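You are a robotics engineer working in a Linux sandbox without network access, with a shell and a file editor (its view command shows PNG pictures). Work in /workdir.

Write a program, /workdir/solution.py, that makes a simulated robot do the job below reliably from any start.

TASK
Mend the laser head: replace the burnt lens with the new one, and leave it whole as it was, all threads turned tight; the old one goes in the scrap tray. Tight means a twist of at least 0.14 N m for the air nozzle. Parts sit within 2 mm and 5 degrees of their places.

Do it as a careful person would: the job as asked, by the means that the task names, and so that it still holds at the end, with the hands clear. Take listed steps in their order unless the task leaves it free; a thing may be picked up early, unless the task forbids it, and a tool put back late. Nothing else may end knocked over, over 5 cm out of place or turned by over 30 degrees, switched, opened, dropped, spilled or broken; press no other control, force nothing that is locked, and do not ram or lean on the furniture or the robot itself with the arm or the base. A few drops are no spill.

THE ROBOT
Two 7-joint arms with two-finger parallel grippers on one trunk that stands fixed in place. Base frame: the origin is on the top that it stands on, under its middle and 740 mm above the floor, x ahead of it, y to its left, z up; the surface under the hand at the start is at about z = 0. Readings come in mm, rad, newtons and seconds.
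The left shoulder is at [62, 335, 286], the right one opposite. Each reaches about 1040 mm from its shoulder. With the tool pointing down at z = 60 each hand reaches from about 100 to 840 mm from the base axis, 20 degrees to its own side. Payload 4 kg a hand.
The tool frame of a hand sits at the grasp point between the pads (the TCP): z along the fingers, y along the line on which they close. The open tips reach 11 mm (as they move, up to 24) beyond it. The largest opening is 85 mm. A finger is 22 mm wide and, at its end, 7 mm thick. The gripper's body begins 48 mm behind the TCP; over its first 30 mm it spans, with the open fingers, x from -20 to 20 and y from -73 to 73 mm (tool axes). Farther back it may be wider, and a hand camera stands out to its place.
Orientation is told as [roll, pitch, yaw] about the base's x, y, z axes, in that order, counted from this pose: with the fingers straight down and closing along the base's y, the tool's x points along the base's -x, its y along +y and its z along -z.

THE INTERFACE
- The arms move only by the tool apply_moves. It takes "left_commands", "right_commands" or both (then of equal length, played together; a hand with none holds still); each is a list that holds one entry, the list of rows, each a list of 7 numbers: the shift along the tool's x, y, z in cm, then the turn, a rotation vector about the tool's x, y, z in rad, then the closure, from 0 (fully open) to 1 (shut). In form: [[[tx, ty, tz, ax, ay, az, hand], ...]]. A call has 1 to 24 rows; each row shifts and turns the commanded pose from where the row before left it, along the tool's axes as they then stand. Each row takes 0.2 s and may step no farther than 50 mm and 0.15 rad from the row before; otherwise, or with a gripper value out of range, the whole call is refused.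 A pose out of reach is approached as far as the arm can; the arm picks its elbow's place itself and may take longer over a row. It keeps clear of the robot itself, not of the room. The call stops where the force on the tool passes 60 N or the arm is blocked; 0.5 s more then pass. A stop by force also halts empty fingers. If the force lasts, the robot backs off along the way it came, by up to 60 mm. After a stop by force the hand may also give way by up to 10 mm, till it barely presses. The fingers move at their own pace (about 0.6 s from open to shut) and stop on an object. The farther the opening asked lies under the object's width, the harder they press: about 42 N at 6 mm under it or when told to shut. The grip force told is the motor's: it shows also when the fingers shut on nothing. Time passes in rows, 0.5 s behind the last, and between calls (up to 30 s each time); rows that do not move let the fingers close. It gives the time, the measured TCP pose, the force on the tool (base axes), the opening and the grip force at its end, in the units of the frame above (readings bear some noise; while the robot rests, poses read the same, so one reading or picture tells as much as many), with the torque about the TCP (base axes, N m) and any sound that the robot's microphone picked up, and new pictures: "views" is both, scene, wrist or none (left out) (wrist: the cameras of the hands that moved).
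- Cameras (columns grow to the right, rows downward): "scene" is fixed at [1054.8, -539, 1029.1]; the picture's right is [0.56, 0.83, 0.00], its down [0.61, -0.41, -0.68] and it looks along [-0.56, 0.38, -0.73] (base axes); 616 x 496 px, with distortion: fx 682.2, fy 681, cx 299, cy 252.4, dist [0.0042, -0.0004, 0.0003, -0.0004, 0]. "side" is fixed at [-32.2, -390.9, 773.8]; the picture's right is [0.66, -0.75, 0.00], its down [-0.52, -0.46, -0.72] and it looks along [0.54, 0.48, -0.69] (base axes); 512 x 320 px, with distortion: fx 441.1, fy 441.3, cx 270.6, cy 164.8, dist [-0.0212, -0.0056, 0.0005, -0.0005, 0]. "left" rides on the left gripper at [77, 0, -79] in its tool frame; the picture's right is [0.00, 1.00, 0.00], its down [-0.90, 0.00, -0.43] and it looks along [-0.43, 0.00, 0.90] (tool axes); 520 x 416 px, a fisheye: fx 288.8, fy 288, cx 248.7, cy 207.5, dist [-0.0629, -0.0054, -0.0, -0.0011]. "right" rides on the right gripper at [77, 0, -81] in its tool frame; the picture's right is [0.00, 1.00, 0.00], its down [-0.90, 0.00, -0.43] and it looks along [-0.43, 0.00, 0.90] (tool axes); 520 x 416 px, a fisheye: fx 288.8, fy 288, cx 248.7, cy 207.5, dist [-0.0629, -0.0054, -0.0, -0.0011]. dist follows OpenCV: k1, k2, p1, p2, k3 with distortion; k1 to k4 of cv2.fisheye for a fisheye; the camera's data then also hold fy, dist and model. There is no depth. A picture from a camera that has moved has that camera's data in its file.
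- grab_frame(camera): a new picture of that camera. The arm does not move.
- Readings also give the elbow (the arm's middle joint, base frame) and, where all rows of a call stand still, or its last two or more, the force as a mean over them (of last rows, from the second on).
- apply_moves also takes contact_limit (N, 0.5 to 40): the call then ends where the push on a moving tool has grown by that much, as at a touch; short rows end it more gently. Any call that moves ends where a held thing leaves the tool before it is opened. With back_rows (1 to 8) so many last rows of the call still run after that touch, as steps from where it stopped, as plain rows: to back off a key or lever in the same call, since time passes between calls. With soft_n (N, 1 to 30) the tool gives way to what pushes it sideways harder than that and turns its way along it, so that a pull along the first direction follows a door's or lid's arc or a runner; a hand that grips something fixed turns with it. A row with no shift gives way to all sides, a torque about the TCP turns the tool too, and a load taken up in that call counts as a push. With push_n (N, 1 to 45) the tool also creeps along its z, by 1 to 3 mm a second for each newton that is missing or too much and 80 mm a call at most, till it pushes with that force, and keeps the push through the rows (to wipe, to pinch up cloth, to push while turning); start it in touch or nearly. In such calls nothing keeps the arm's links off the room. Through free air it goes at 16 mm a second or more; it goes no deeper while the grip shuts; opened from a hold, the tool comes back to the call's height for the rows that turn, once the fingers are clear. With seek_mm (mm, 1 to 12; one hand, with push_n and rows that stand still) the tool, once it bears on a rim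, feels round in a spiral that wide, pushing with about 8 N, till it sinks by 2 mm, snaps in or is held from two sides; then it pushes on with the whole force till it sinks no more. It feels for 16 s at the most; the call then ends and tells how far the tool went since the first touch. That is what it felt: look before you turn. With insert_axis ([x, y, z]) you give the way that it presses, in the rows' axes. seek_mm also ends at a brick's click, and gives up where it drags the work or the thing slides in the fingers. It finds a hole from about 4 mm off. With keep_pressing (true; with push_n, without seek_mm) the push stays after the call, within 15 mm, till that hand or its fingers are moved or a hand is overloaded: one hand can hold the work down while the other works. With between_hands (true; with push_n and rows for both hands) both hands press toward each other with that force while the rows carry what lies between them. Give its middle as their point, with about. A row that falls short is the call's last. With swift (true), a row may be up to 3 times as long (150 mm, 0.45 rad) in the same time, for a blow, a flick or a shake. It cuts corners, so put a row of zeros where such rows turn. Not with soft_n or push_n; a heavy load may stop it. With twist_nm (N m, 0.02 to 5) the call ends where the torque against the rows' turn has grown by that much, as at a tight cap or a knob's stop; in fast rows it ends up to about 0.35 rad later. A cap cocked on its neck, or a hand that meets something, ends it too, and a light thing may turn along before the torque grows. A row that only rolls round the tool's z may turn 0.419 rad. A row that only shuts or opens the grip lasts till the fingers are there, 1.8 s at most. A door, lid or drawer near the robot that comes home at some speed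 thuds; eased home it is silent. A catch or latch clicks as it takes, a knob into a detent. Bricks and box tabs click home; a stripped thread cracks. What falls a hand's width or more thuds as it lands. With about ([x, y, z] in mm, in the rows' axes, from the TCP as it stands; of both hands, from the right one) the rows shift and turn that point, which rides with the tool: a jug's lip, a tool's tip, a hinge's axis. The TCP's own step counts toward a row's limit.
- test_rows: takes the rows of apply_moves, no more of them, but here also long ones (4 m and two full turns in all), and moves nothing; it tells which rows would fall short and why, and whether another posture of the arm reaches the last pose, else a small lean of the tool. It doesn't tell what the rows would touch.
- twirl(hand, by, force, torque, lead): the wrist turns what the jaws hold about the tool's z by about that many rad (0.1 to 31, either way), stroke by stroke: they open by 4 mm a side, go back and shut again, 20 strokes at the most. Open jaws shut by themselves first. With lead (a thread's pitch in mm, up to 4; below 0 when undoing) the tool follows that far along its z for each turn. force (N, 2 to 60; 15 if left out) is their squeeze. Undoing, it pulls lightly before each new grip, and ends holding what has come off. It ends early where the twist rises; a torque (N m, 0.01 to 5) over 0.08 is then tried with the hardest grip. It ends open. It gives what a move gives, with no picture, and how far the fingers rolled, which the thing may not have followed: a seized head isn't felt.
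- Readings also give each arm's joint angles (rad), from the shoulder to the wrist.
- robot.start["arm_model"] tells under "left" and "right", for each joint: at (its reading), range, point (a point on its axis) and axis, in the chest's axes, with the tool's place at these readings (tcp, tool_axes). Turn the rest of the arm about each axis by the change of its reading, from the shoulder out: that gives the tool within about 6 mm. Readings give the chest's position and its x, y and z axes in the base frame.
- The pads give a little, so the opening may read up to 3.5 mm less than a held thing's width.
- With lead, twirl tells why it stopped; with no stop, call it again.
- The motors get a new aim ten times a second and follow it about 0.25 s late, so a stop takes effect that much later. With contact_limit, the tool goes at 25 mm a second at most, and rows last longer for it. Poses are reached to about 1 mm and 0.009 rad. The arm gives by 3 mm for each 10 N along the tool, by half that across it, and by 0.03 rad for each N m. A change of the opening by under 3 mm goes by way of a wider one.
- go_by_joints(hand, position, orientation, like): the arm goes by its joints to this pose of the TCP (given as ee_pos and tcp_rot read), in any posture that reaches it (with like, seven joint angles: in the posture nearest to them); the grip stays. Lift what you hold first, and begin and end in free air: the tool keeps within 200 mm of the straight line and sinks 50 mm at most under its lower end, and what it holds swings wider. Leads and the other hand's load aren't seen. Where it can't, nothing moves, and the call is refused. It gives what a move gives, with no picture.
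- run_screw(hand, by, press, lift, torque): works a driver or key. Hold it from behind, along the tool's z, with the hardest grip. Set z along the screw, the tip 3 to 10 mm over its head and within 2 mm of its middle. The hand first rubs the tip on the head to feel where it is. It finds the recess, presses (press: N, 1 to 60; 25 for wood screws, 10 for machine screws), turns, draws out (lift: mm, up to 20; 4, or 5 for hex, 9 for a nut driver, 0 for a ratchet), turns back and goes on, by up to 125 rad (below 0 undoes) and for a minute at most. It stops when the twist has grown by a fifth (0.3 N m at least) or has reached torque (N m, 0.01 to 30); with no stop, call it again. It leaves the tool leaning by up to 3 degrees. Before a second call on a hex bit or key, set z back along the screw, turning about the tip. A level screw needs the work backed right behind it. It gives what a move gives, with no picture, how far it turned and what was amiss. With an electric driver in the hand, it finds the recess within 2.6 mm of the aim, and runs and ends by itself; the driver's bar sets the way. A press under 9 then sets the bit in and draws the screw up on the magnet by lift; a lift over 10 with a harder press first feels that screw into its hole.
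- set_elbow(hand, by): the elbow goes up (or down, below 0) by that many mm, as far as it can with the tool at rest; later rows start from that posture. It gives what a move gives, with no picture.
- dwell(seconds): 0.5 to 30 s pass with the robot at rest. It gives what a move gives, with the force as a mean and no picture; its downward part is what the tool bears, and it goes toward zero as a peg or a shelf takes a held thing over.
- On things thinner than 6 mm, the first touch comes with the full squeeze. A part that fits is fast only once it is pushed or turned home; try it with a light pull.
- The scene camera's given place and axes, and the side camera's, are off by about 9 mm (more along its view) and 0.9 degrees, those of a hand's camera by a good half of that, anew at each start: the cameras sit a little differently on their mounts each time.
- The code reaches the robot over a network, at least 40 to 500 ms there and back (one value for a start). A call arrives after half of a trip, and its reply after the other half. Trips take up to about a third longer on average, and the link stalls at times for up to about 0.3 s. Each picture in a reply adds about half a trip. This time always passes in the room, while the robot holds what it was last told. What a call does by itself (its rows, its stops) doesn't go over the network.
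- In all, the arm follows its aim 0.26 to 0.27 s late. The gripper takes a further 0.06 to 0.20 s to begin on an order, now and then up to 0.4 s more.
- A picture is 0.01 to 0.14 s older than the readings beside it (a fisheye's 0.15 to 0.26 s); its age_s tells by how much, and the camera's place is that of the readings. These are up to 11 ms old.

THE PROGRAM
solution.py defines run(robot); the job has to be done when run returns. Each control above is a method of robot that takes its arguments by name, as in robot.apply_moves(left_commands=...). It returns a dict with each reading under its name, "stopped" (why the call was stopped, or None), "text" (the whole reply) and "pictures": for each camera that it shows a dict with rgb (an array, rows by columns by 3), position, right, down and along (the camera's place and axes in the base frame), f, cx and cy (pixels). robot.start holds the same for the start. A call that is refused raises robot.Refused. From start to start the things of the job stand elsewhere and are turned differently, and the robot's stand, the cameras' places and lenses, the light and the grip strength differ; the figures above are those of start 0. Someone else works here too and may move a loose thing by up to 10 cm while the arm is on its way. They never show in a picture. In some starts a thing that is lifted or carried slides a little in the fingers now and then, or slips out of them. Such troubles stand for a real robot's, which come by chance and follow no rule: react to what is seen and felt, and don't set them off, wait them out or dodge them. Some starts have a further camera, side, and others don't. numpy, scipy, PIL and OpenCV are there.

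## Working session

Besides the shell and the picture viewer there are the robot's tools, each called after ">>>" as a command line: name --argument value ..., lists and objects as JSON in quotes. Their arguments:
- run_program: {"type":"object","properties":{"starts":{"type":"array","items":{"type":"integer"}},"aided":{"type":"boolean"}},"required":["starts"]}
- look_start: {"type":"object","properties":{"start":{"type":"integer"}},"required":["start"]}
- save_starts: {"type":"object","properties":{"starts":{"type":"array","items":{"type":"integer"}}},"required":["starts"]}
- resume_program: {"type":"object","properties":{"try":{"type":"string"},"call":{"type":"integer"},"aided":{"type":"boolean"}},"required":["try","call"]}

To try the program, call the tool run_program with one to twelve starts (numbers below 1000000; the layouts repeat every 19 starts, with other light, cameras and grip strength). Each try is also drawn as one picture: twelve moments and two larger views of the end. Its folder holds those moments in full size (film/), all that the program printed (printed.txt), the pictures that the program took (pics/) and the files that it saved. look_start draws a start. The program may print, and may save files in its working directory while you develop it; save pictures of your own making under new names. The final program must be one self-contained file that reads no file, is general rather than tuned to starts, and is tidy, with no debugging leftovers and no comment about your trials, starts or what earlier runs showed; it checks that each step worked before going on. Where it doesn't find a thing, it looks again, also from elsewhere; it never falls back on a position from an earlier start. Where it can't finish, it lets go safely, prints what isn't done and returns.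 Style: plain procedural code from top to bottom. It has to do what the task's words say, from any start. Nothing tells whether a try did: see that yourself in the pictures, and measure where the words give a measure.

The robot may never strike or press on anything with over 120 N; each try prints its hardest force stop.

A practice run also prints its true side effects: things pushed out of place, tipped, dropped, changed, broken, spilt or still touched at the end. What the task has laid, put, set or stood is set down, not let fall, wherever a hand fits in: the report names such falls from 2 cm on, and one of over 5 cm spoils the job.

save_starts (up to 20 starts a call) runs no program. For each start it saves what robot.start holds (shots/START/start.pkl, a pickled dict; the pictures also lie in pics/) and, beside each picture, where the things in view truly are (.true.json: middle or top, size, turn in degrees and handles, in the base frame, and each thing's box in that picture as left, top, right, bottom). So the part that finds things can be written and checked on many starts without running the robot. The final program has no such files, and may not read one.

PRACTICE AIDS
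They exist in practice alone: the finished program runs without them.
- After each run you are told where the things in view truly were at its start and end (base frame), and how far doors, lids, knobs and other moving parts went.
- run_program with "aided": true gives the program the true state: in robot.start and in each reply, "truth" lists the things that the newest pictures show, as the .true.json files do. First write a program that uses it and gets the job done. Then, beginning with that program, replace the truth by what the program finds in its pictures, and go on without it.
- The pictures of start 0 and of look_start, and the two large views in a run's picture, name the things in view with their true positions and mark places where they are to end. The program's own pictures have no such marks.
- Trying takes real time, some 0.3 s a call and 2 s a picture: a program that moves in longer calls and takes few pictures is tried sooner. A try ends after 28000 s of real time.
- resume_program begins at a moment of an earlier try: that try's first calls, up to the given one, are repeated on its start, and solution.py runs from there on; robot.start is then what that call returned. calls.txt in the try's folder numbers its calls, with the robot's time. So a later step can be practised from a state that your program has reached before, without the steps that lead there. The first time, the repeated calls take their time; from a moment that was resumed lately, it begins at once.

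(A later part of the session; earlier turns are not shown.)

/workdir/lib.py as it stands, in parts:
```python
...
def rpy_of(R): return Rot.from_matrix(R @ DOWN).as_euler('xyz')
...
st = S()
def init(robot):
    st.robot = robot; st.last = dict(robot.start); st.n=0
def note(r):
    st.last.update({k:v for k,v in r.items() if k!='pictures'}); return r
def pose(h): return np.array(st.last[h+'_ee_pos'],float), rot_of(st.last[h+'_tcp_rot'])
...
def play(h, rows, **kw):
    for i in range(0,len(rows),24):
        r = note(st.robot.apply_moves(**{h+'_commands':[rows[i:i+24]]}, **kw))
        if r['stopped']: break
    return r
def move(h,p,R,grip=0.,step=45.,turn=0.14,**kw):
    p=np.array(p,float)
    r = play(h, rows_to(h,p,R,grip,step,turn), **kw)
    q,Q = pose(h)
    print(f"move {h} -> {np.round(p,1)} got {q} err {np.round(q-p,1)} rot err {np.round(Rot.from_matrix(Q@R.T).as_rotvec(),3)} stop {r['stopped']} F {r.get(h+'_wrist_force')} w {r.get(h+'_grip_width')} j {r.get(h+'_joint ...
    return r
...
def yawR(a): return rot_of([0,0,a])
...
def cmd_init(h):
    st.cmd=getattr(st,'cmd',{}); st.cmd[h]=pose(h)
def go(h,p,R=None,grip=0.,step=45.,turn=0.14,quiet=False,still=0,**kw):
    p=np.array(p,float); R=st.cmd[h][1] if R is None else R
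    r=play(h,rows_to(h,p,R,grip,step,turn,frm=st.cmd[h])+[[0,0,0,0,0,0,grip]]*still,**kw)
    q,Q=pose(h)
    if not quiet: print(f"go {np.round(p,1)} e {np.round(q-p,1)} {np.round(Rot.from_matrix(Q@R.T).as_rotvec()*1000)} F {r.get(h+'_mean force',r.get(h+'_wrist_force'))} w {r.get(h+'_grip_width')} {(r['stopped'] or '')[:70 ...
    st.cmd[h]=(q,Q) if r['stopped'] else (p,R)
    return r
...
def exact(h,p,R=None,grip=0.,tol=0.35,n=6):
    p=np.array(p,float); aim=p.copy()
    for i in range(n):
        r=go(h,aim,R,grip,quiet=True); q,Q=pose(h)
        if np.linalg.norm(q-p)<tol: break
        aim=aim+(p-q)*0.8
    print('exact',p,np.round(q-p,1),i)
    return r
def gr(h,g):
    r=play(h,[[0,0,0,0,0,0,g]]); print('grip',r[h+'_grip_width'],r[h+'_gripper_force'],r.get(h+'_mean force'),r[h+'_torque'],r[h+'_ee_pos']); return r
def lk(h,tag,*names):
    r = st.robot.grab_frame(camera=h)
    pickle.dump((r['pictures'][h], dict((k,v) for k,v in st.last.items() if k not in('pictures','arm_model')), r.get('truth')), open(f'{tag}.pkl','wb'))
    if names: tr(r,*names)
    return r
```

View /workdir/pics/a.png

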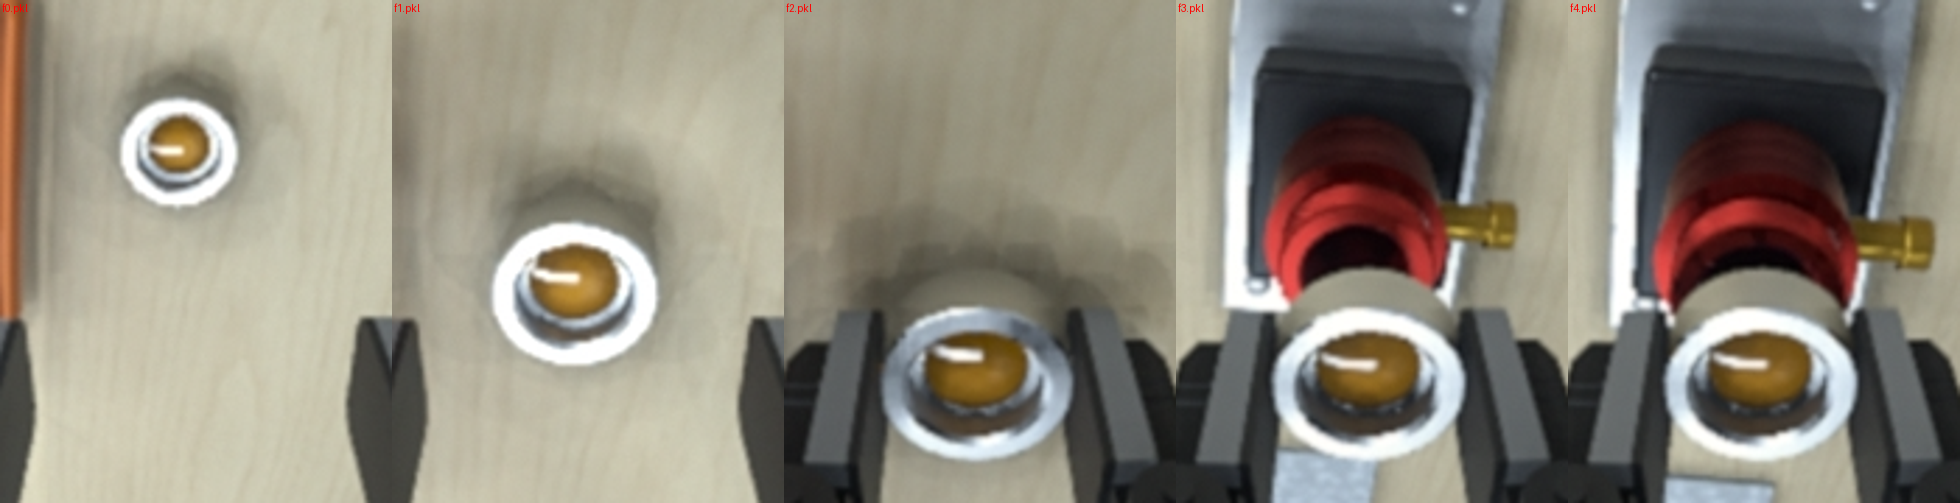

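```bash
cd /workdir; python3 - <<'E'
import pickle
for f in ['008_start0/d2d','008_start0/d2e','008_start0/e0','008_start0/e5','009_start0/f0','009_start0/f1','009_start0/f2','009_start0/f4']:
    p,l,t=pickle.load(open(f'runs/{f}.pkl','rb'))
    print(f,l['t'],[(x['name'],x['centre'],x['yaw'],x['tilt']) for x in t if 'lens' in x['name']])
E
ls runs/009_start0/film runs/009_start0/pics | head -40
```

```text
008_start0/d2d 354.9 [('new lens', [492.0, 23.0, 9.0], 71.0, 0), ('burnt lens', [591.0, -55.0, 13.0], -7.0, 6)]
008_start0/d2e 356.5 [('new lens', [492.0, 23.0, 9.0], 71.0, 0), ('burnt lens', [591.0, -55.0, 13.0], -6.0, 0)]
008_start0/e0 360.9 [('new lens', [492.0, 23.0, 9.0], 71.0, 0), ('burnt lens', [591.0, -55.0, 13.0], -6.0, 0)]
008_start0/e5 381.8 [('new lens', [589.0, 19.0, 9.0], 70.0, 0), ('burnt lens', [591.0, -55.0, 13.0], -6.0, 0)]
009_start0/f0 386.9 [('new lens', [589.0, 19.0, 9.0], 70.0, 0), ('burnt lens', [614.0, -88.0, 13.0], 119.0, 180)]
009_start0/f1 388.8 [('new lens', [589.0, 19.0, 9.0], 70.0, 0), ('burnt lens', [614.0, -88.0, 13.0], 119.0, 180)]
009_start0/f2 395.9 [('new lens', [589.0, 19.0, 9.0], 71.0, 1), ('burnt lens', [614.0, -88.0, 13.0], 119.0, 180)]
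009_start0/f4 447.7 [('new lens', [325.0, -13.0, 87.0], 71.0, 1), ('burnt lens', [614.0, -88.0, 13.0], 119.0, 180)]
runs/009_start0/film:
00_275s.png
01_291s.png
02_307s.png
03_323s.png
04_341s.png
05_360s.png
06_360s.png
07_380s.png
08_401s.png
09_422s.png
10_445s.png
11_449s.png

runs/009_start0/pics:
209_right.json
209_right.png
211_right.json
211_right.png
213_right.json
213_right.png
218_right.json
218_right.png
222_right.json
222_right.png
258_right.json
258_right.png
```

View /workdir/runs/009_start0/film.png

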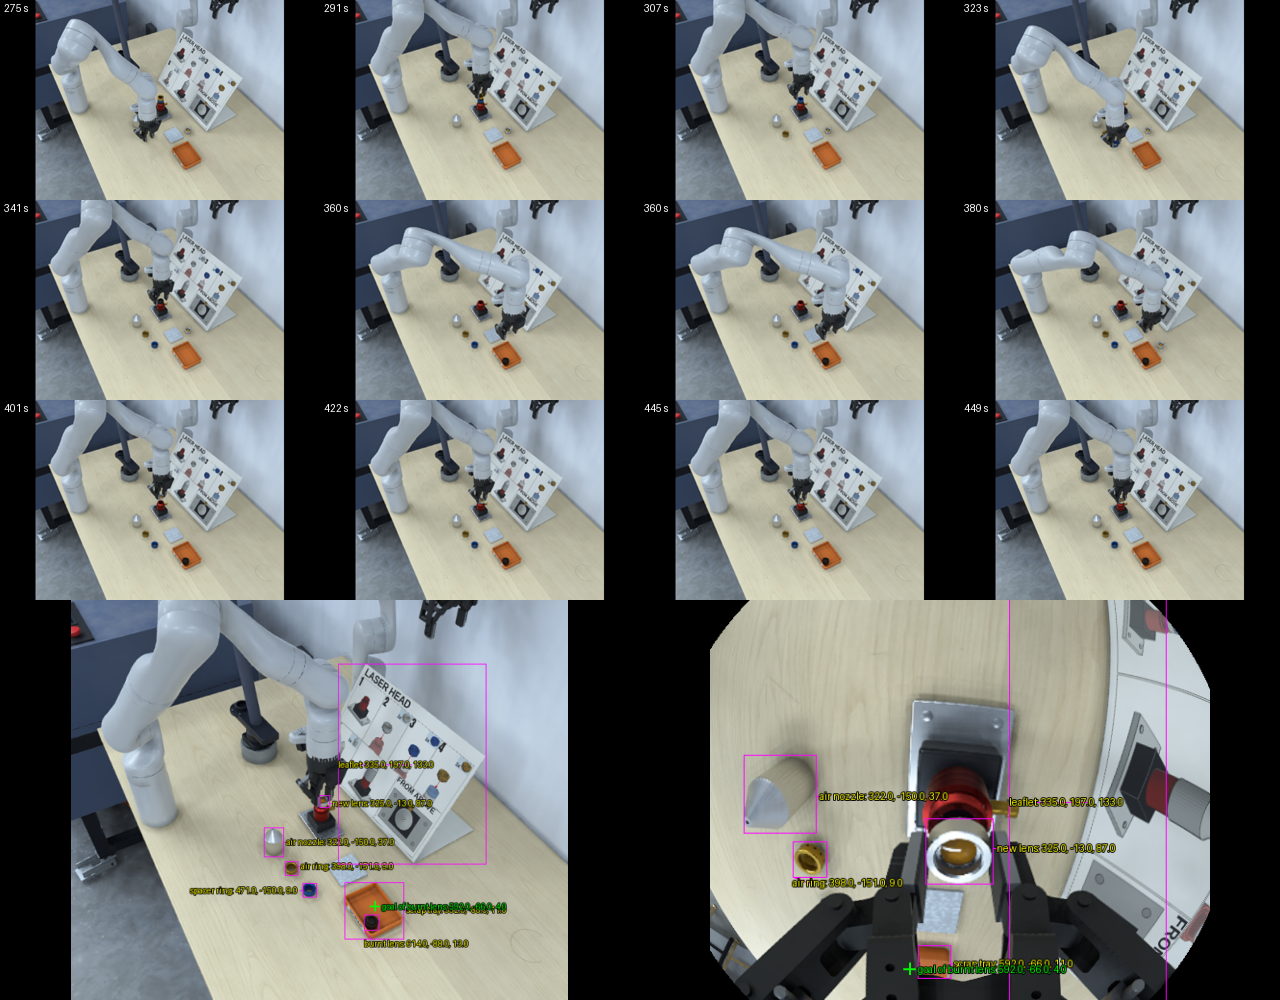

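```bash
cd /workdir; cat > solution.py <<'E'
import sys; sys.path.insert(0,'/workdir')
from lib import *
def run(robot):
    init(robot)
    h='right'; cmd_init(h); R=yawR(0); O=0.4; G=0.74
    X,Y=321.3,-13.3
    def insert(z,G,hi=8,lo=4):
        exact(h,[X,Y,z+hi],R,G,tol=0.5)
        r=go(h,st.cmd[h][0]-[0,0,hi+lo],R,G,step=2,contact_limit=4,quiet=True)
        print('insert',np.round(pose(h)[0]-[X,Y,z],1),r[h+'_wrist_force'])
    insert(101.5,G); gr(h,O); lk(h,'g0','new')
    go(h,[X,Y,170],R,O,quiet=True)
    for k,(src,z) in enumerate([((471,-150),113.5),((398,-151),125.5)]):
        go(h,[*src,170],R,O,quiet=True); go(h,[*src,60],R,O,quiet=True)
        exact(h,[*src,31.5],R,O,tol=0.6); gr(h,G)
        go(h,[*src,170],R,G,quiet=True); go(h,[X,Y,170],R,G,quiet=True)
        go(h,[X,Y,z+15],R,G,quiet=True); lk(h,f'g{k+1}a')
        insert(z,G); gr(h,O); lk(h,f'g{k+1}b','ring','new')
        go(h,[X,Y,170],R,O,quiet=True)
    go(h,[322,-150,170],R,0.2,quiet=True); go(h,[322,-150,110],R,0.2,quiet=True); lk(h,'g3')
    exact(h,[322,-150,42],R,0.2,tol=0.6); G=0.62; gr(h,G)
    go(h,[322,-150,175],R,G,quiet=True); go(h,[X,Y,175],R,G,quiet=True); lk(h,'g4','noz')
    exact(h,[X,Y,158],R,G,tol=0.5); lk(h,'g5')
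    r=go(h,[X,Y,100],R,G,step=4,contact_limit=4); lk(h,'g6','noz','ring','new')
E
```

```text
(no output)
```

>>> resume_program --try "runs/009_start0" --call 224 --aided true

```text
start 0: the program ran to its end; ended at 531 s after 64 calls; force stops 0; side effects: head nozzle is still touched; picture: runs/010_start0/film.png
truly, at the start (base frame, mm): new lens middle [492.0, 23.0, 9.0], turned 71.0 degrees; air nozzle middle [322.0, -13.0, 102.0], turned -6.0 degrees; head scrap top [592.0, -66.0, 4.0], turned -6.0 degrees; leaflet middle [335.0, 197.0, 133.0], turned -2.0 degrees; scrap tray middle [592.0, -66.0, 11.0], turned -6.0 degrees
truly, at the end (base frame, mm): new lens middle [321.0, -13.0, 79.0], turned 71.0 degrees; spacer ring middle [322.0, -13.0, 91.0], turned -7.0 degrees; air ring middle [322.0, -13.0, 103.0], turned -9.0 degrees; air nozzle middle [322.0, -13.0, 105.0], turned 167.0 degrees; burnt lens middle [614.0, -88.0, 13.0], turned 119.0 degrees; head scrap top [592.0, -66.0, 4.0], turned -6.0 degrees; leaflet middle [335.0, 197.0, 133.0], turned -2.0 degrees; scrap tray middle [592.0, -66.0, 11.0], turned -6.0 degrees
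exact [321.3 -13.3 109.5] [-0.6 -0.1  0.1] 5
insert [-0.6  0.7  0.3] [1.3, 0.6, 0.6]
grip 51.7 0.1 [-0.11, -0.05, 0.0] [0.0, -0.01, 0.02] [320.7, -12.6, 101.7]
   T [('new lens', [321.0, -13.0, 79.0], 0)]
exact [ 471.  -150.    31.5] [-0.2 -0.1  0.2] 1
grip 29.5 41.0 [0.14, -0.1, 0.17] [-0.02, 0.01, 0.0] [470.9, -150.1, 31.7]
exact [321.3 -13.3 121.5] [-0.1 -0.3  0.1] 3
insert [-0.3  0.3  0.4] [-0.5, 0.0, 1.0]
grip 51.5 0.0 [0.13, -0.07, -0.01] [-0.04, -0.03, 0.0] [321.0, -12.9, 113.9]
   T [('new lens', [321.0, -13.0, 79.0], 0), ('spacer ring', [321.0, -13.0, 91.0], 0), ('air ring', [398.0, -151.0, 9.0], 0)]
exact [ 398.  -151.    31.5] [ 0.  -0.5 -0.1] 1
grip 29.4 41.0 [-0.09, -0.11, 0.29] [0.01, 0.0, -0.01] [398.1, -151.4, 31.6]
exact [321.3 -13.3 133.5] [-0.1 -0.1  0.2] 4
insert [0.5 0.2 0. ] [0.6, -0.2, 0.9]
grip 51.5 0.2 [0.32, 0.33, 0.25] [0.0, 0.0, -0.04] [321.7, -13.1, 125.5]
   T [('new lens', [321.0, -13.0, 79.0], 0), ('spacer ring', [322.0, -13.0, 91.0], 0), ('air ring', [322.0, -13.0, 103.0], 0)]
exact [ 322. -150.   42.] [-0.6  0.4 -0.5] 5
grip 40.4 41.0 [0.35, 0.04, -0.04] [-0.01, -0.04, 0.0] [321.6, -149.6, 41.5]
   T [('air nozzle', [321.0, -15.0, 170.0], 0)]
exact [321.3 -13.3 158. ] [0.4 0.  0.2] 2
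go [321.3 -13.3 100. ] e [0.1 0.3 9.7] [-0.  2.  2.] F [0.5, -0.8, -0.6] w 40.4 stopped in row 14 (right hand): the force on the tool changed by as mu
   T [('new lens', [321.0, -13.0, 79.0], 0), ('spacer ring', [322.0, -13.0, 91.0], 0), ('air ring', [322.0, -13.0, 103.0], 0), ('air nozzle', [322.0, -13.0, 105.0], 0)]
```

```bash
cd /workdir; tail -1 runs/010_start0/calls.txt; cat > solution.py <<'E'
import sys; sys.path.insert(0,'/workdir')
from lib import *
def noz(robot,h):
    rr=robot.grab_frame(camera=h); print('   ',[(t['centre'],t['yaw'],t['tilt']) for t in rr['truth'] if 'noz' in t['name']])
def short(r,h):
    print(r['t'],r[h+'_ee_pos'],r[h+'_tcp_rot'],r.get(h+'_mean force'),r[h+'_torque'],r[h+'_grip_width'],[l for l in r['text'].split('\n') if not l.startswith(('left','right_','chest','t:'))])
def run(robot):
    init(robot)
    h='right'; G=0.62
    for by in (1.0,3.0,12.,12.):
        r=note(robot.twirl(hand=h,by=by,force=20,torque=0.06,lead=1.0)); short(r,h); noz(robot,h)
        if 'twist' in r['text']: break
    r=gr(h,G)
    for i in range(10):
        r=play(h,[[0,0,0,0,0,0.02,G]]*2+[[0,0,0,0,0,0,G]]*2); print(r[h+'_tcp_rot'][2],r[h+'_torque'],[l for l in r['text'].split('\n') if not l.startswith(('left','right','chest','t:'))])
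        if abs(r[h+'_torque'][2])>0.5: break
    noz(robot,h)
    gr(h,0.3); noz(robot,h)
E
```

```text
288 531.0 s grab_frame
```

>>> resume_program --try "runs/010_start0" --call 288 --aided true

```text
start 0: the program ran to its end; ended at 651 s after 21 calls; force stops 0; side effects: none; picture: runs/011_start0/film.png
truly, at the start (base frame, mm): new lens middle [492.0, 23.0, 9.0], turned 71.0 degrees; air nozzle middle [322.0, -13.0, 102.0], turned -6.0 degrees; head scrap top [592.0, -66.0, 4.0], turned -6.0 degrees; leaflet middle [335.0, 197.0, 133.0], turned -2.0 degrees; scrap tray middle [592.0, -66.0, 11.0], turned -6.0 degrees
truly, at the end (base frame, mm): new lens middle [321.0, -13.0, 79.0], turned 71.0 degrees; spacer ring middle [322.0, -13.0, 91.0], turned -7.0 degrees; air ring middle [322.0, -13.0, 103.0], turned -6.0 degrees; air nozzle middle [322.0, -13.0, 102.0], turned 167.0 degrees; burnt lens middle [614.0, -88.0, 13.0], turned 119.0 degrees; head scrap top [592.0, -66.0, 4.0], turned -6.0 degrees; leaflet middle [335.0, 197.0, 133.0], turned -2.0 degrees; scrap tray middle [592.0, -66.0, 11.0], turned -6.0 degrees
537.5 [321.2, -12.4, 110.0] [0.0, 0.0, -0.998] [-0.02, 0.0, 0.04] [0.01, -0.05, 0.02] 61.1 ['fingers rolled: 0.995', 'strokes: 1']
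    [([322.0, -13.0, 105.0], 109.0, 0)]
547.7 [321.9, -13.3, 109.4] [0.0, 0.001, 2.284] [-0.09, -0.18, 0.31] [-0.01, 0.0, -0.02] 61.1 ['fingers rolled: 3.002', 'strokes: 2']
    [([322.0, -13.0, 105.0], -63.0, 0)]
611.3 [322.1, -13.2, 107.2] [-0.002, -0.013, 2.846] [-0.15, -0.23, 0.14] [0.01, 0.01, -0.01] 61.1 ['fingers rolled: 12.008', 'strokes: 6']
    [([322.0, -13.0, 103.0], -31.0, 0)]
628.8 [321.7, -12.8, 106.9] [0.005, -0.017, 1.41] [0.12, -0.01, -0.03] [0.02, 0.02, 0.02] 61.1 ['fingers rolled: 2.007', 'strokes: 3', 'stopped: the twist at the wrist rose to the torque asked for']
    [([322.0, -13.0, 102.0], -173.0, 0)]
grip 41.0 41.5 [-0.05, -0.05, 0.13] [-0.01, 0.02, 0.01] [321.7, -12.8, 107.0]
1.377 [0.01, -0.01, 0.13] []
1.339 [-0.02, 0.02, 0.14] []
1.298 [0.01, -0.05, 0.21] []
1.257 [0.02, -0.03, 0.2] []
1.22 [-0.02, -0.01, 0.23] []
1.183 [0.0, 0.0, 0.25] []
1.14 [-0.01, -0.02, 0.25] []
1.094 [-0.16, -0.38, 0.15] []
1.065 [-0.39, -0.6, 0.85] []
    [([322.0, -13.0, 102.0], 167.0, 0)]
grip 59.5 0.0 [-0.39, 0.13, -0.61] [0.02, 0.01, 0.02] [322.3, -12.8, 107.8]
    [([322.0, -13.0, 102.0], 167.0, 0)]
```

```bash
cd /workdir; grep -n grab runs/008_start0/calls.txt | sed -n '28,45p' | tr '\n' ';'; python3 - <<'E'
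import pickle
for f in ['d2b','d2c','d2d']:
    p,l,t=pickle.load(open(f'runs/008_start0/{f}.pkl','rb')); print(f,l['t'])
E
```

```text
66:66 239.6 s grab_frame;67:67 240.2 s grab_frame;96:96 280.3 s grab_frame;104:104 289.1 s grab_frame;108:108 294.1 s grab_frame;112:112 299.9 s grab_frame;114:114 301.7 s grab_frame;118:118 306.6 s grab_frame;126:126 316.1 s grab_frame;130:130 321.6 s grab_frame;134:134 327.1 s grab_frame;136:136 329.0 s grab_frame;140:140 334.2 s grab_frame;148:148 343.7 s grab_frame;152:152 349.6 s grab_frame;156:156 355.2 s grab_frame;158:158 356.9 s grab_frame;161:161 361.2 s grab_frame;d2b 343.2
d2c 349.2
d2d 354.9
```

```bash
cd /workdir; cat > solution.py <<'E'
import sys; sys.path.insert(0,'/workdir')
from lib import *
def where(h,name,tag):
    r=lk(h,tag)
    for t in r['truth']:
        if name in t['name']: return np.array(t['centre']),t['tilt']
def run(robot):
    init(robot)
    h='right'; cmd_init(h); R=yawR(0); O=0.4; G=0.74
    for k in range(16):
        dest=[(592,-66,35.5),(520,-200,31.5)][k%2]
        go(h,[dest[0],dest[1],75],R,G,quiet=True)
        go(h,np.add(dest,[0,0,6]),R,G,quiet=True)
        r=go(h,np.add(dest,[0,0,-6]),R,G,step=2,contact_limit=3,quiet=True)
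        q=pose(h)[0]
        play(h,[[0,0,0,0,0,0,O]])
        c,t=where(h,'burnt',f'h{k}'); print(k,q,r[h+'_wrist_force'],'after open',np.round(c-q,1),t)
        if np.hypot(*(c-q)[:2])>3:
            for j in range(3):
                robot.dwell(seconds=1); c,t=where(h,'burnt',f'h{k}_{j}'); print('    ',np.round(c-q,1),t)
        if t>30: return
        go(h,[c[0],c[1],dest[2]],R,O,quiet=True); play(h,[[0,0,0,0,0,0,G]])
        go(h,[c[0],c[1],75],R,G,quiet=True)
E
```

```text
(no output)
```

>>> resume_program --try "runs/008_start0" --call 152 --aided true

```text
start 0: the program ran to its end; ended at 531 s after 128 calls; force stops 0; side effects: head burnt is still touched; picture: runs/012_start0/film.png
truly, at the start (base frame, mm): new lens middle [492.0, 23.0, 9.0], turned 71.0 degrees; air nozzle middle [322.0, -13.0, 102.0], turned -6.0 degrees; head scrap top [592.0, -66.0, 4.0], turned -6.0 degrees; leaflet middle [335.0, 197.0, 133.0], turned -2.0 degrees; scrap tray middle [592.0, -66.0, 11.0], turned -6.0 degrees
truly, at the end (base frame, mm): new lens middle [492.0, 23.0, 9.0], turned 71.0 degrees; spacer ring middle [471.0, -149.0, 9.0], turned -7.0 degrees; air ring middle [398.0, -151.0, 9.0], turned -6.0 degrees; air nozzle middle [322.0, -150.0, 37.0], turned 167.0 degrees; burnt lens middle [518.0, -199.0, 52.0], turned -11.0 degrees; head scrap top [592.0, -67.0, 4.0], turned -6.0 degrees; scrap tray middle [592.0, -67.0, 11.0], turned -6.0 degrees; leaflet middle [335.0, 197.0, 133.0], turned -2.0 degrees
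0 [592.2 -66.5  34.8] [-0.7, -0.2, 0.3] after open [  0.8   0.5 -21.8] 0
1 [ 519.6 -198.7   31.3] [-0.8, 0.5, 0.3] after open [  0.4  -0.3 -22.3] 0
2 [592.2 -67.2  34.6] [0.2, -0.1, -0.4] after open [ -1.2   0.2 -21.6] 0
3 [ 518.7 -199.8   36.8] [-0.4, 0.2, 0.5] after open [  0.3  -0.2 -27.8] 0
4 [593.1 -66.6  34.4] [-0.2, -0.3, 0.8] after open [ -0.1   0.6 -21.4] 0
5 [ 519.6 -198.7   31.1] [-0.4, 0.5, 1.8] after open [ -0.6  -0.3 -22.1] 0
6 [591.1 -67.1  35.4] [-0.5, -0.2, 0.6] after open [  0.9   0.1 -22.4] 0
7 [ 520.6 -198.2   31.1] [0.0, -0.3, 0.4] after open [ -0.6   0.2 -22.1] 0
8 [592.2 -65.2  34.9] [-0.1, 0.4, 0.7] after open [  0.8   0.2 -21.9] 0
9 [ 519.4 -201.2   32.3] [0.3, 0.6, 0.2] after open [  0.6  -0.8 -23.3] 0
10 [592.5 -66.7  35.3] [0.5, -0.5, 1.1] after open [ -0.5  -0.3 -22.3] 0
11 [ 520.9 -200.5   31.5] [-0.7, 1.0, 0.3] after open [  0.1   0.5 -22.5] 0
12 [591.8 -65.   35.6] [-0.3, 0.4, 0.0] after open [  0.2   0.  -22.6] 0
13 [ 521.  -199.2   31.4] [0.3, 0.0, 0.3] after open [  0.    0.2 -22.4] 0
14 [592.2 -67.7  35.6] [0.1, -0.2, 0.1] after open [  0.8  -0.3 -22.6] 0
15 [ 519.  -198.2   31.3] [-0.7, -0.1, 0.1] after open [  0.    0.2 -22.3] 0
```

```bash
cd /workdir; cat > solution.py <<'E'
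import sys; sys.path.insert(0,'/workdir')
from lib import *
def where(h,name,tag):
    r=lk(h,tag)
    for t in r['truth']:
        if name in t['name']: print(tag,t['centre'],t['tilt'],t['yaw'],pose(h)[0],st.last[h+'_grip_width'])
def run(robot):
    init(robot)
    h='right'; cmd_init(h); R=yawR(0); O=0.4; G=0.74
    where(h,'burnt','i0')
    play(h,[[0,0,0,0,0,0,O]]); where(h,'burnt','i1')
    for j in range(2):
        robot.dwell(seconds=1); where(h,'burnt',f'i2{j}')
    p=pose(h)[0]
    go(h,p+[0,6,0],R,O,step=2); where(h,'burnt','i3')
    go(h,p+[0,6,10],R,O,step=2); where(h,'burnt','i4')
E
```

```text
(no output)
```

>>> resume_program --try "runs/008_start0" --call 155 --aided true

```text
start 0: the program ran to its end; ended at 367 s after 11 calls; force stops 0; side effects: none; picture: runs/013_start0/film.png
truly, at the start (base frame, mm): new lens middle [492.0, 23.0, 9.0], turned 71.0 degrees; air nozzle middle [322.0, -13.0, 102.0], turned -6.0 degrees; head scrap top [592.0, -66.0, 4.0], turned -6.0 degrees; leaflet middle [335.0, 197.0, 133.0], turned -2.0 degrees; scrap tray middle [592.0, -66.0, 11.0], turned -6.0 degrees
truly, at the end (base frame, mm): new lens middle [492.0, 23.0, 9.0], turned 71.0 degrees; spacer ring middle [471.0, -149.0, 9.0], turned -7.0 degrees; air ring middle [398.0, -151.0, 9.0], turned -6.0 degrees; air nozzle middle [322.0, -150.0, 37.0], turned 167.0 degrees; burnt lens middle [593.0, -61.0, 13.0], turned -6.0 degrees; head scrap top [593.0, -61.0, 4.0], turned -6.0 degrees; scrap tray middle [593.0, -61.0, 11.0], turned -6.0 degrees; leaflet middle [335.0, 197.0, 133.0], turned -2.0 degrees
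i0 [592.0, -66.0, 13.0] 0 -7.0 [591.  -66.3  34.9] 50.5
i1 [592.0, -66.0, 13.0] 0 -7.0 [591.1 -66.3  35. ] 50.5
i20 [592.0, -66.0, 13.0] 0 -7.0 [591.1 -66.3  35. ] 50.5
i21 [592.0, -66.0, 13.0] 0 -7.0 [591.1 -66.3  35. ] 50.5
go [591.1 -60.3  35. ] e [ 0.3  0.1 -0.6] [2. 0. 1.] F [1.0, -0.5, 0.6] w 50.5 
i3 [593.0, -61.0, 13.0] 0 -6.0 [591.4 -60.2  34.4] 50.5
go [591.1 -60.3  45. ] e [-0.1 -0.3 -0.1] [ 2. -2.  1.] F [-0.7, 0.1, 0.1] w 50.5 
i4 [593.0, -61.0, 13.0] 0 -6.0 [591.  -60.6  44.9] 50.5
```

```bash
cd /workdir; cat > solution.py <<'E'
import sys; sys.path.insert(0,'/workdir')
from lib import *
import io, contextlib
def wrap(a): return (a+np.pi)%(2*np.pi)-np.pi
def az(h,p): return np.arctan2(p[1]-(330 if h=='left' else -330),p[0]-60)
def yrows(h,p,yaw,grip,step=45.,turn=0.14):
    p0,R0=pose(h); p=np.array(p,float)
    y0=rpy_of(R0)[2]; j7=st.last[h+'_joint angles'][6]
    g=j7+az(h,p0)-2.5; y0=g+wrap(y0-g)
    g=az(h,p)-2.5; y1=g+wrap(yaw-g)
    if h=='left': y0=y1=0
    n=max(1,int(np.ceil(max(np.linalg.norm(p-p0)/step,abs(y1-y0)/turn))))
    rows=[];R=R0
    for i in range(1,n+1):
        Rn=yawR(y0+(y1-y0)*i/n)
        rows.append([float(v) for v in [*(R.T@(p-p0)/n/10),*Rot.from_matrix(R.T@Rn).as_rotvec(),grip]]); R=Rn
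    return rows
def mv(h,p,yaw,grip=0):
    r=play(h,yrows(h,p,yaw,grip)); q,Q=pose(h)
    e=np.linalg.norm(q-p)
    if e>5 or r['stopped'] or abs(wrap(rpy_of(Q)[2]-yaw))>0.03: print('SHORT',h,p,yaw,q,rpy_of(Q),r['stopped'],r[h+'_joint angles'])
    return r
def run(robot):
    init(robot)
    T={t['name']:t for t in robot.start['truth']}
    H=np.array(T['air nozzle']['centre'][:2]); h='right'
    r=mv('left',[260,max(300,H[1]+300),450],0); print('left',r['left_elbow'],r['left_joint angles'])
    a=az(h,H); y=a-0.9
    mv(h,[*H,340],y); lk(h,'s0')
    for i,(dyaw,z,off) in enumerate([(0,250,0),(-1.6,250,0),(-3.2,250,0),(-3.2,175,0),(-1.6,175,40),(-1.6,175,0),(0,175,0),(0,175,60)]):
        yy=y+dyaw
        r=mv(h,[H[0]+off*np.cos(yy),H[1]+off*np.sin(yy),z],yy); lk(h,f's{i+1}')
        if i<3: print(np.round(yy,2),r['right_joint angles'],r['right_elbow'])
    mv(h,[*H,200],y)
    for name,P in (('lens',T['new lens']['centre']),('tray',T['head scrap']['top'])):
        out=[]
        for k in range(8):
            yy=az(h,P)-2.5+(k-3.5)*np.pi/4
            rows=yrows(h,[P[0],P[1],200],yy,0,step=1000,turn=0.5)+[[0,0,16.8,0,0,0,0]]
            r=robot.test_rows(right_commands=[rows]); out.append(r['text'][:150].replace('\n','|'))
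        print(name,P,[o[:12] for o in out]); print('   ',sorted(set(out),key=len)[-1])
    print({k:v for k,v in r.items() if k!='truth'})
E
```

```text
(no output)
```

>>> run_program --starts '[18,12]' --aided true

```text
start 18: the program ran to its end; ended at 35 s after 36 calls; force stops 0; side effects: none; picture: runs/014_start18/film.png
truly, at the start (base frame, mm): new lens middle [37.0, -113.0, 9.0], turned 157.0 degrees; air nozzle middle [237.0, 28.0, 102.0], turned -96.0 degrees; head scrap top [127.0, -168.0, 4.0], turned -77.0 degrees; leaflet middle [517.0, -71.0, 133.0], turned -98.0 degrees
truly, at the end (base frame, mm): new lens middle [37.0, -113.0, 9.0], turned 157.0 degrees; air nozzle middle [237.0, 28.0, 102.0], turned -96.0 degrees; head scrap top [127.0, -168.0, 4.0], turned -77.0 degrees; scrap tray middle [127.0, -168.0, 11.0], turned -77.0 degrees; leaflet middle [517.0, -71.0, 133.0], turned -98.0 degrees
left [-42.9, 362.4, 692.5] [0.23, -0.264, 0.14, 1.614, 0.037, 1.789, 3.054]
0.21 [0.962, 0.286, -0.195, 1.717, 0.065, 1.145, 2.18] [130.8, -238.4, 691.1]
-1.39 [1.136, 0.276, 0.038, 1.724, -0.016, 1.145, 0.667] [110.7, -227.2, 690.2]
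-2.99 [1.36, 0.274, 0.321, 1.738, -0.093, 1.143, -0.862] [91.9, -218.8, 689.4]
lens [37.0, -113.0, 9.0] ['right hand w', 'right hand w', 'right hand w', 'right hand w', 'right hand w', 'right hand w', 'right hand w', 'right hand w']
    right hand would fall short: row 7 (row 7: joint 4 at its end (1 is at the shoulder); short by 22.0 mm and 0.0 rad; no clear posture reaches the last 
tray [127.0, -168.0, 4.0] ['right hand w', 'right hand w', 'right hand w', 'right hand w', 'right hand w', 'right hand w', 'right hand w', 'right hand w']
    right hand would fall short: row 4 (row 4: joint 4 at its end (1 is at the shoulder); short by 104.0 mm and 0.0 rad; no clear posture reaches the last
{'stopped': None, 'text': 'right hand would fall short: row 4 (row 4: joint 4 at its end (1 is at the shoulder); short by 99.0 mm and 0.0 rad; no clear posture reaches the last pose from here; it does with the tool turned by [-0.262, 0.035, 0.0] rad about the base axes)', 'right hand would fall short': 'row 4 (row 4: joint 4 at its end (1 is at the shoulder); short by 99.0 mm and 0.0 rad; no clear posture reaches the last pose from here; it does with the tool turned by [-0.262, 0.035, 0.0] rad about the base axes)', 'pictures': {}}

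start 12: the program ran to its end; ended at 26 s after 36 calls; force stops 0; side effects: none; picture: runs/014_start12/film.png
truly, at the start (base frame, mm): new lens middle [497.0, -17.0, 9.0], turned 127.0 degrees; air nozzle middle [572.0, -63.0, 102.0], turned -6.0 degrees; head scrap top [842.0, -116.0, 4.0], turned -6.0 degrees; leaflet middle [624.0, 182.0, 133.0], turned -16.0 degrees
truly, at the end (base frame, mm): new lens middle [497.0, -17.0, 9.0], turned 127.0 degrees; air nozzle middle [572.0, -63.0, 102.0], turned -6.0 degrees; head scrap top [842.0, -116.0, 4.0], turned -6.0 degrees; leaflet middle [624.0, 182.0, 133.0], turned -16.0 degrees; scrap tray middle [842.0, -116.0, 11.0], turned -6.0 degrees
left [-47.0, 333.8, 690.7] [0.009, -0.253, -0.082, 1.607, -0.024, 1.784, 3.046]
-0.42 [0.082, 0.869, -1.004, 1.026, 0.695, 1.548, 1.834] [375.3, -311.1, 560.2]
-2.02 [0.192, 0.77, -0.658, 1.031, 0.442, 1.464, 0.372] [346.1, -281.6, 590.2]
-3.62 [0.342, 0.71, -0.297, 1.035, 0.195, 1.421, -1.082] [318.2, -242.5, 604.4]
lens [497.0, -17.0, 9.0] ['every row is', 'every row is', 'every row is', 'every row is', 'every row is', 'every row is', 'every row is', 'every row is']
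    every row is in reach
tray [842.0, -116.0, 4.0] ['right hand w', 'right hand w', 'right hand w', 'right hand w', 'right hand w', 'right hand w', 'right hand w', 'right hand w']
    right hand would fall short: row 2, 3 (row 2: joint 4 at its end (1 is at the shoulder); short by 124.0 mm and 0.419 rad; no clear posture reaches the
{'stopped': None, 'text': 'right hand would fall short: row 2, 3 (row 2: joint 4 at its end (1 is at the shoulder); short by 124.0 mm and 0.419 rad; no clear posture reaches the last pose from here; it does with the tool turned by [0.262, -0.454, 0.0] rad about the base axes)', 'right hand would fall short': 'row 2, 3 (row 2: joint 4 at its end (1 is at the shoulder); short by 124.0 mm and 0.419 rad; no clear posture reaches the last pose from here; it does with the tool turned by [0.262, -0.454, 0.0] rad about the base axes)', 'pictures': {}}
```

```bash
cd /workdir; python3 - <<'E'
s=open('solution.py').read()
i=s.index("    for name,P in (('lens'")
open('gather.py','w').write(s[:i])
open('solution.py','w').write(s[:i]+'''    if abs(H[0]-237)>3 or abs(H[1]-28)>3 or T['new lens']['centre'][0]>100: return
    why={}
    for Y in (250,180,120,60,0,-60,-120):
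        line=''
        for X in (0,50,100,150,200):
            P=np.array([X,Y]); c=''
            for k in range(4):
                yy=az(h,P)-0.0-k*np.pi/2
                if np.hypot(X,Y)<75: c+=' '; continue
                rows=yrows(h,[P[0],P[1],200],yy,0,step=60,turn=0.5)+[[0,0,5.6,0,0,0,0]]*3
                t=robot.test_rows(right_commands=[rows])['text']
                ch='.' if t.startswith('every') else ('4' if 'joint 4' in t else 'x') if 'no clear posture' in t else 'p'
                c+=ch; why[ch]=t
            line+=c+'  '
        print(Y,'\\t',line)
    print(why)
''')
E
```

```text
(no output)
```

>>> run_program --starts '[18,1,2,3,4,5,6,7,8]' --aided true

```text
start 18: the program ran to its end; ended at 70 s after 144 calls; force stops 0; side effects: none; picture: runs/015_start18/film.png
truly, at the start (base frame, mm): new lens middle [37.0, -113.0, 9.0], turned 157.0 degrees; air nozzle middle [237.0, 28.0, 102.0], turned -96.0 degrees; head scrap top [127.0, -168.0, 4.0], turned -77.0 degrees; leaflet middle [517.0, -71.0, 133.0], turned -98.0 degrees
truly, at the end (base frame, mm): new lens middle [37.0, -113.0, 9.0], turned 157.0 degrees; air nozzle middle [237.0, 28.0, 102.0], turned -96.0 degrees; head scrap top [127.0, -168.0, 4.0], turned -77.0 degrees; scrap tray middle [127.0, -168.0, 11.0], turned -77.0 degrees; leaflet middle [517.0, -71.0, 133.0], turned -98.0 degrees
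left [-42.9, 362.4, 692.5] [0.23, -0.264, 0.14, 1.614, 0.037, 1.789, 3.054]
0.21 [0.953, 0.286, -0.201, 1.721, 0.063, 1.145, 2.185] [130.8, -238.4, 691.1]
-1.39 [1.166, 0.271, 0.082, 1.733, -0.031, 1.134, 0.681] [108.6, -230.4, 691.3]
-2.99 [1.389, 0.276, 0.36, 1.738, -0.105, 1.147, -0.85] [87.8, -215.2, 689.3]
250 	 pxxx  xxxx  xxxx  .xx.  pppp  
180 	 ....  ..p.  ....  ....  ....  
120 	 ....  ....  ....  ....  ....  
60 	       xxxx  ....  ....  ....  
0 	             xxx.  ....  ....  
-60 	       xxxx  ....  ....  ....  
-120 	 4444  4444  4444  ....  ....  
{'p': 'right hand would fall short: row 4, 5, 6, 7 (row 4: the arm would meet the other arm; short by 22.0 mm and 0.157 rad; another posture of the arm reaches the last pose)', 'x': "right hand would fall short: row 10 (row 10: the arm would meet the robot's body; short by 28.0 mm and 0.0 rad; no clear posture reaches the last pose from here)", '.': 'every row is in reach', '4': 'right hand would fall short: row 11 (row 11: joint 4 at its end (1 is at the shoulder); short by 43.0 mm and 0.0 rad; no clear posture reaches the last pose from here; it does with the tool turned by [-0.209, -0.157, 0.0] rad about the base axes)'}

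start 1: the program ran to its end; ended at 29 s after 20 calls; force stops 0; side effects: none; picture: runs/015_start1/film.png
truly, at the start (base frame, mm): new lens middle [341.0, 183.0, 9.0], turned 138.0 degrees; air nozzle middle [237.0, 228.0, 102.0], turned -96.0 degrees; head scrap top [183.0, -42.0, 4.0], turned -96.0 degrees; leaflet middle [521.0, 139.0, 133.0], turned -97.0 degrees; scrap tray middle [183.0, -42.0, 11.0], turned -96.0 degrees
truly, at the end (base frame, mm): new lens middle [341.0, 183.0, 9.0], turned 138.0 degrees; air nozzle middle [237.0, 228.0, 102.0], turned -96.0 degrees; head scrap top [183.0, -42.0, 4.0], turned -96.0 degrees; leaflet middle [521.0, 139.0, 133.0], turned -97.0 degrees; scrap tray middle [183.0, -42.0, 11.0], turned -96.0 degrees
left [15.7, 338.6, 707.1] [0.016, -0.117, 0.689, 1.484, 0.073, 1.745, -2.459]
0.36 [1.215, 0.716, -0.112, 0.998, 0.073, 1.436, 2.196] [161.9, -77.1, 605.1]
-1.24 [1.365, 0.712, 0.232, 1.014, -0.157, 1.431, 0.744] [123.8, -61.9, 601.6]
-2.84 [1.529, 0.744, 0.6, 1.028, -0.396, 1.47, -0.719] [76.0, -43.4, 590.9]

start 2: the program ran to its end; ended at 22 s after 20 calls; force stops 0; side effects: none; picture: runs/015_start2/film.png
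truly, at the start (base frame, mm): new lens middle [211.0, 145.0, 9.0], turned 141.0 degrees; air nozzle middle [337.0, 178.0, 102.0], turned -96.0 degrees; head scrap top [283.0, -92.0, 4.0], turned -96.0 degrees; leaflet middle [559.0, 246.0, 133.0], turned -112.0 degrees; scrap tray middle [283.0, -92.0, 11.0], turned -96.0 degrees
truly, at the end (base frame, mm): new lens middle [211.0, 145.0, 9.0], turned 141.0 degrees; air nozzle middle [337.0, 178.0, 102.0], turned -96.0 degrees; head scrap top [283.0, -92.0, 4.0], turned -96.0 degrees; leaflet middle [559.0, 246.0, 133.0], turned -112.0 degrees; scrap tray middle [283.0, -92.0, 11.0], turned -96.0 degrees
left [6.6, 590.8, 610.6] [1.339, -0.696, 0.808, 1.545, 0.55, 2.047, 2.754]
0.17 [1.04, 0.695, -0.051, 1.037, 0.031, 1.412, 2.231] [200.6, -101.6, 606.4]
-1.43 [1.215, 0.689, 0.304, 1.052, -0.194, 1.422, 0.763] [156.6, -79.0, 610.9]
-3.03 [1.361, 0.738, 0.642, 1.056, -0.417, 1.463, -0.695] [123.3, -55.2, 591.2]

start 3: the program ran to its end; ended at 32 s after 20 calls; force stops 0; side effects: none; picture: runs/015_start3/film.png
truly, at the start (base frame, mm): new lens middle [350.0, 171.0, 9.0], turned 30.0 degrees; air nozzle middle [287.0, 178.0, 102.0], turned -96.0 degrees; head scrap top [233.0, -92.0, 4.0], turned -96.0 degrees; leaflet middle [499.0, 120.0, 133.0], turned -88.0 degrees; scrap tray middle [233.0, -92.0, 11.0], turned -96.0 degrees
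truly, at the end (base frame, mm): new lens middle [350.0, 171.0, 9.0], turned 30.0 degrees; air nozzle middle [287.0, 178.0, 102.0], turned -96.0 degrees; head scrap top [233.0, -92.0, 4.0], turned -96.0 degrees; leaflet middle [499.0, 120.0, 133.0], turned -88.0 degrees; scrap tray middle [233.0, -92.0, 11.0], turned -96.0 degrees
left [-36.6, 388.4, 694.3] [0.482, -0.286, 0.777, 1.564, 0.202, 1.773, -2.824]
0.25 [1.079, 0.63, -0.129, 1.164, 0.08, 1.349, 2.19] [181.0, -112.8, 624.9]
-1.35 [1.276, 0.642, 0.257, 1.14, -0.161, 1.384, 0.749] [138.6, -88.3, 621.7]
-2.95 [1.456, 0.672, 0.607, 1.168, -0.368, 1.401, -0.703] [98.9, -67.6, 612.4]

start 4: the program ran to its end; ended at 32 s after 20 calls; force stops 0; side effects: none; picture: runs/015_start4/film.png
truly, at the start (base frame, mm): new lens middle [487.0, 46.0, 9.0], turned 150.0 degrees; air nozzle middle [322.0, -13.0, 102.0], turned -6.0 degrees; head scrap top [592.0, -67.0, 4.0], turned -6.0 degrees; leaflet middle [469.0, 222.0, 133.0], turned 1.0 degrees; scrap tray middle [592.0, -67.0, 11.0], turned -6.0 degrees
truly, at the end (base frame, mm): new lens middle [487.0, 46.0, 9.0], turned 150.0 degrees; air nozzle middle [322.0, -13.0, 102.0], turned -6.0 degrees; head scrap top [592.0, -67.0, 4.0], turned -6.0 degrees; leaflet middle [469.0, 222.0, 133.0], turned 1.0 degrees; scrap tray middle [592.0, -67.0, 11.0], turned -6.0 degrees
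left [-45.6, 328.1, 693.6] [-0.068, -0.257, -0.141, 1.609, -0.04, 1.78, 3.065]
-0.02 [0.188, 0.476, -1.005, 1.676, 0.426, 1.229, 1.829] [246.4, -304.0, 662.1]
-1.62 [0.443, 0.365, -0.597, 1.665, 0.216, 1.18, 0.435] [196.5, -275.5, 680.2]
-3.22 [0.682, 0.309, -0.257, 1.693, 0.084, 1.145, -1.044] [159.1, -255.1, 687.2]

start 5: the program ran to its end; ended at 22 s after 20 calls; force stops 0; side effects: none; picture: runs/015_start5/film.png
truly, at the start (base frame, mm): new lens middle [163.0, 64.0, 9.0], turned 35.0 degrees; air nozzle middle [237.0, 128.0, 102.0], turned -96.0 degrees; head scrap top [183.0, -142.0, 4.0], turned -96.0 degrees; leaflet middle [503.0, 14.0, 133.0], turned -104.0 degrees; scrap tray middle [183.0, -142.0, 11.0], turned -96.0 degrees
truly, at the end (base frame, mm): new lens middle [163.0, 64.0, 9.0], turned 35.0 degrees; air nozzle middle [237.0, 128.0, 102.0], turned -96.0 degrees; head scrap top [183.0, -142.0, 4.0], turned -96.0 degrees; leaflet middle [503.0, 14.0, 133.0], turned -104.0 degrees; scrap tray middle [183.0, -142.0, 11.0], turned -96.0 degrees
left [11.9, 568.3, 626.2] [1.335, -0.628, 0.752, 1.597, 0.456, 1.988, 2.653]
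0.3 [1.087, 0.487, -0.176, 1.405, 0.086, 1.26, 2.175] [157.0, -158.8, 659.1]
-1.3 [1.307, 0.478, 0.168, 1.424, -0.086, 1.246, 0.71] [114.7, -143.9, 661.3]
-2.9 [1.555, 0.51, 0.567, 1.438, -0.274, 1.274, -0.721] [73.2, -120.3, 651.7]

start 6: the program ran to its end; ended at 30 s after 20 calls; force stops 0; side effects: none; picture: runs/015_start6/film.png
truly, at the start (base frame, mm): new lens middle [217.0, 138.0, 9.0], turned 120.0 degrees; air nozzle middle [237.0, 28.0, 102.0], turned -96.0 degrees; head scrap top [131.0, -173.0, 4.0], turned -57.0 degrees; leaflet middle [498.0, 23.0, 133.0], turned -90.0 degrees; scrap tray middle [131.0, -173.0, 11.0], turned -57.0 degrees
truly, at the end (base frame, mm): new lens middle [217.0, 138.0, 9.0], turned 120.0 degrees; air nozzle middle [237.0, 28.0, 102.0], turned -96.0 degrees; head scrap top [131.0, -173.0, 4.0], turned -57.0 degrees; leaflet middle [498.0, 23.0, 133.0], turned -90.0 degrees; scrap tray middle [131.0, -173.0, 11.0], turned -57.0 degrees
left [-42.9, 370.1, 689.5] [0.312, -0.272, 0.195, 1.62, 0.054, 1.789, 3.03]
0.21 [0.703, 0.323, -0.538, 1.707, 0.182, 1.164, 2.066] [166.5, -249.7, 687.0]
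-1.39 [0.918, 0.29, -0.248, 1.721, 0.082, 1.14, 0.555] [134.5, -242.6, 690.3]
-2.99 [1.143, 0.271, 0.051, 1.738, -0.021, 1.129, -0.927] [113.5, -230.0, 691.8]

start 7: the program ran to its end; ended at 21 s after 20 calls; force stops 0; side effects: none; picture: runs/015_start7/film.png
truly, at the start (base frame, mm): new lens middle [381.0, 208.0, 9.0], turned 123.0 degrees; air nozzle middle [287.0, 228.0, 102.0], turned -96.0 degrees; head scrap top [253.0, -19.0, 4.0], turned -36.0 degrees; leaflet middle [546.0, 248.0, 133.0], turned -96.0 degrees; scrap tray middle [253.0, -19.0, 11.0], turned -36.0 degrees
truly, at the end (base frame, mm): new lens middle [381.0, 208.0, 9.0], turned 123.0 degrees; air nozzle middle [287.0, 228.0, 102.0], turned -96.0 degrees; head scrap top [253.0, -19.0, 4.0], turned -36.0 degrees; leaflet middle [546.0, 248.0, 133.0], turned -96.0 degrees; scrap tray middle [253.0, -19.0, 11.0], turned -36.0 degrees
left [22.3, 331.4, 703.2] [-0.154, -0.101, 0.548, 1.482, 0.052, 1.745, -2.431]
0.28 [1.154, 0.764, -0.068, 0.899, 0.047, 1.484, 2.217] [181.8, -68.0, 589.9]
-1.32 [1.29, 0.763, 0.26, 0.918, -0.182, 1.478, 0.745] [145.7, -51.8, 588.6]
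-2.92 [1.421, 0.784, 0.586, 0.944, -0.405, 1.503, -0.733] [110.0, -32.9, 579.4]

start 8: the program ran to its end; ended at 22 s after 20 calls; force stops 0; side effects: none; picture: runs/015_start8/film.png
truly, at the start (base frame, mm): new lens middle [90.0, -60.0, 9.0], turned 92.0 degrees; air nozzle middle [237.0, 128.0, 102.0], turned -96.0 degrees; head scrap top [127.0, 79.0, 4.0], turned 145.0 degrees; leaflet middle [485.0, 150.0, 133.0], turned -92.0 degrees; scrap tray middle [127.0, 79.0, 11.0], turned 145.0 degrees
truly, at the end (base frame, mm): new lens middle [90.0, -60.0, 9.0], turned 92.0 degrees; air nozzle middle [237.0, 128.0, 102.0], turned -96.0 degrees; head scrap top [127.0, 79.0, 4.0], turned 145.0 degrees; scrap tray middle [127.0, 79.0, 11.0], turned 145.0 degrees; leaflet middle [485.0, 150.0, 133.0], turned -92.0 degrees
left [-39.0, 351.8, 694.4] [0.159, -0.246, 0.419, 1.588, 0.103, 1.777, -2.871]
0.3 [1.124, 0.48, -0.117, 1.412, 0.054, 1.248, 2.196] [147.1, -157.1, 659.0]
-1.3 [1.363, 0.48, 0.262, 1.428, -0.129, 1.251, 0.754] [107.1, -138.2, 656.5]
-2.9 [1.58, 0.511, 0.613, 1.44, -0.298, 1.281, -0.702] [65.4, -119.0, 650.3]
```

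```bash
cd /workdir; sed -e "s/^    r=mv('left'.*/    mv('left',[260,max(300,H[1]+300),450],0)/" -e "/if i<3: print/d" gather.py > solution.py
```

```text
(no output)
```

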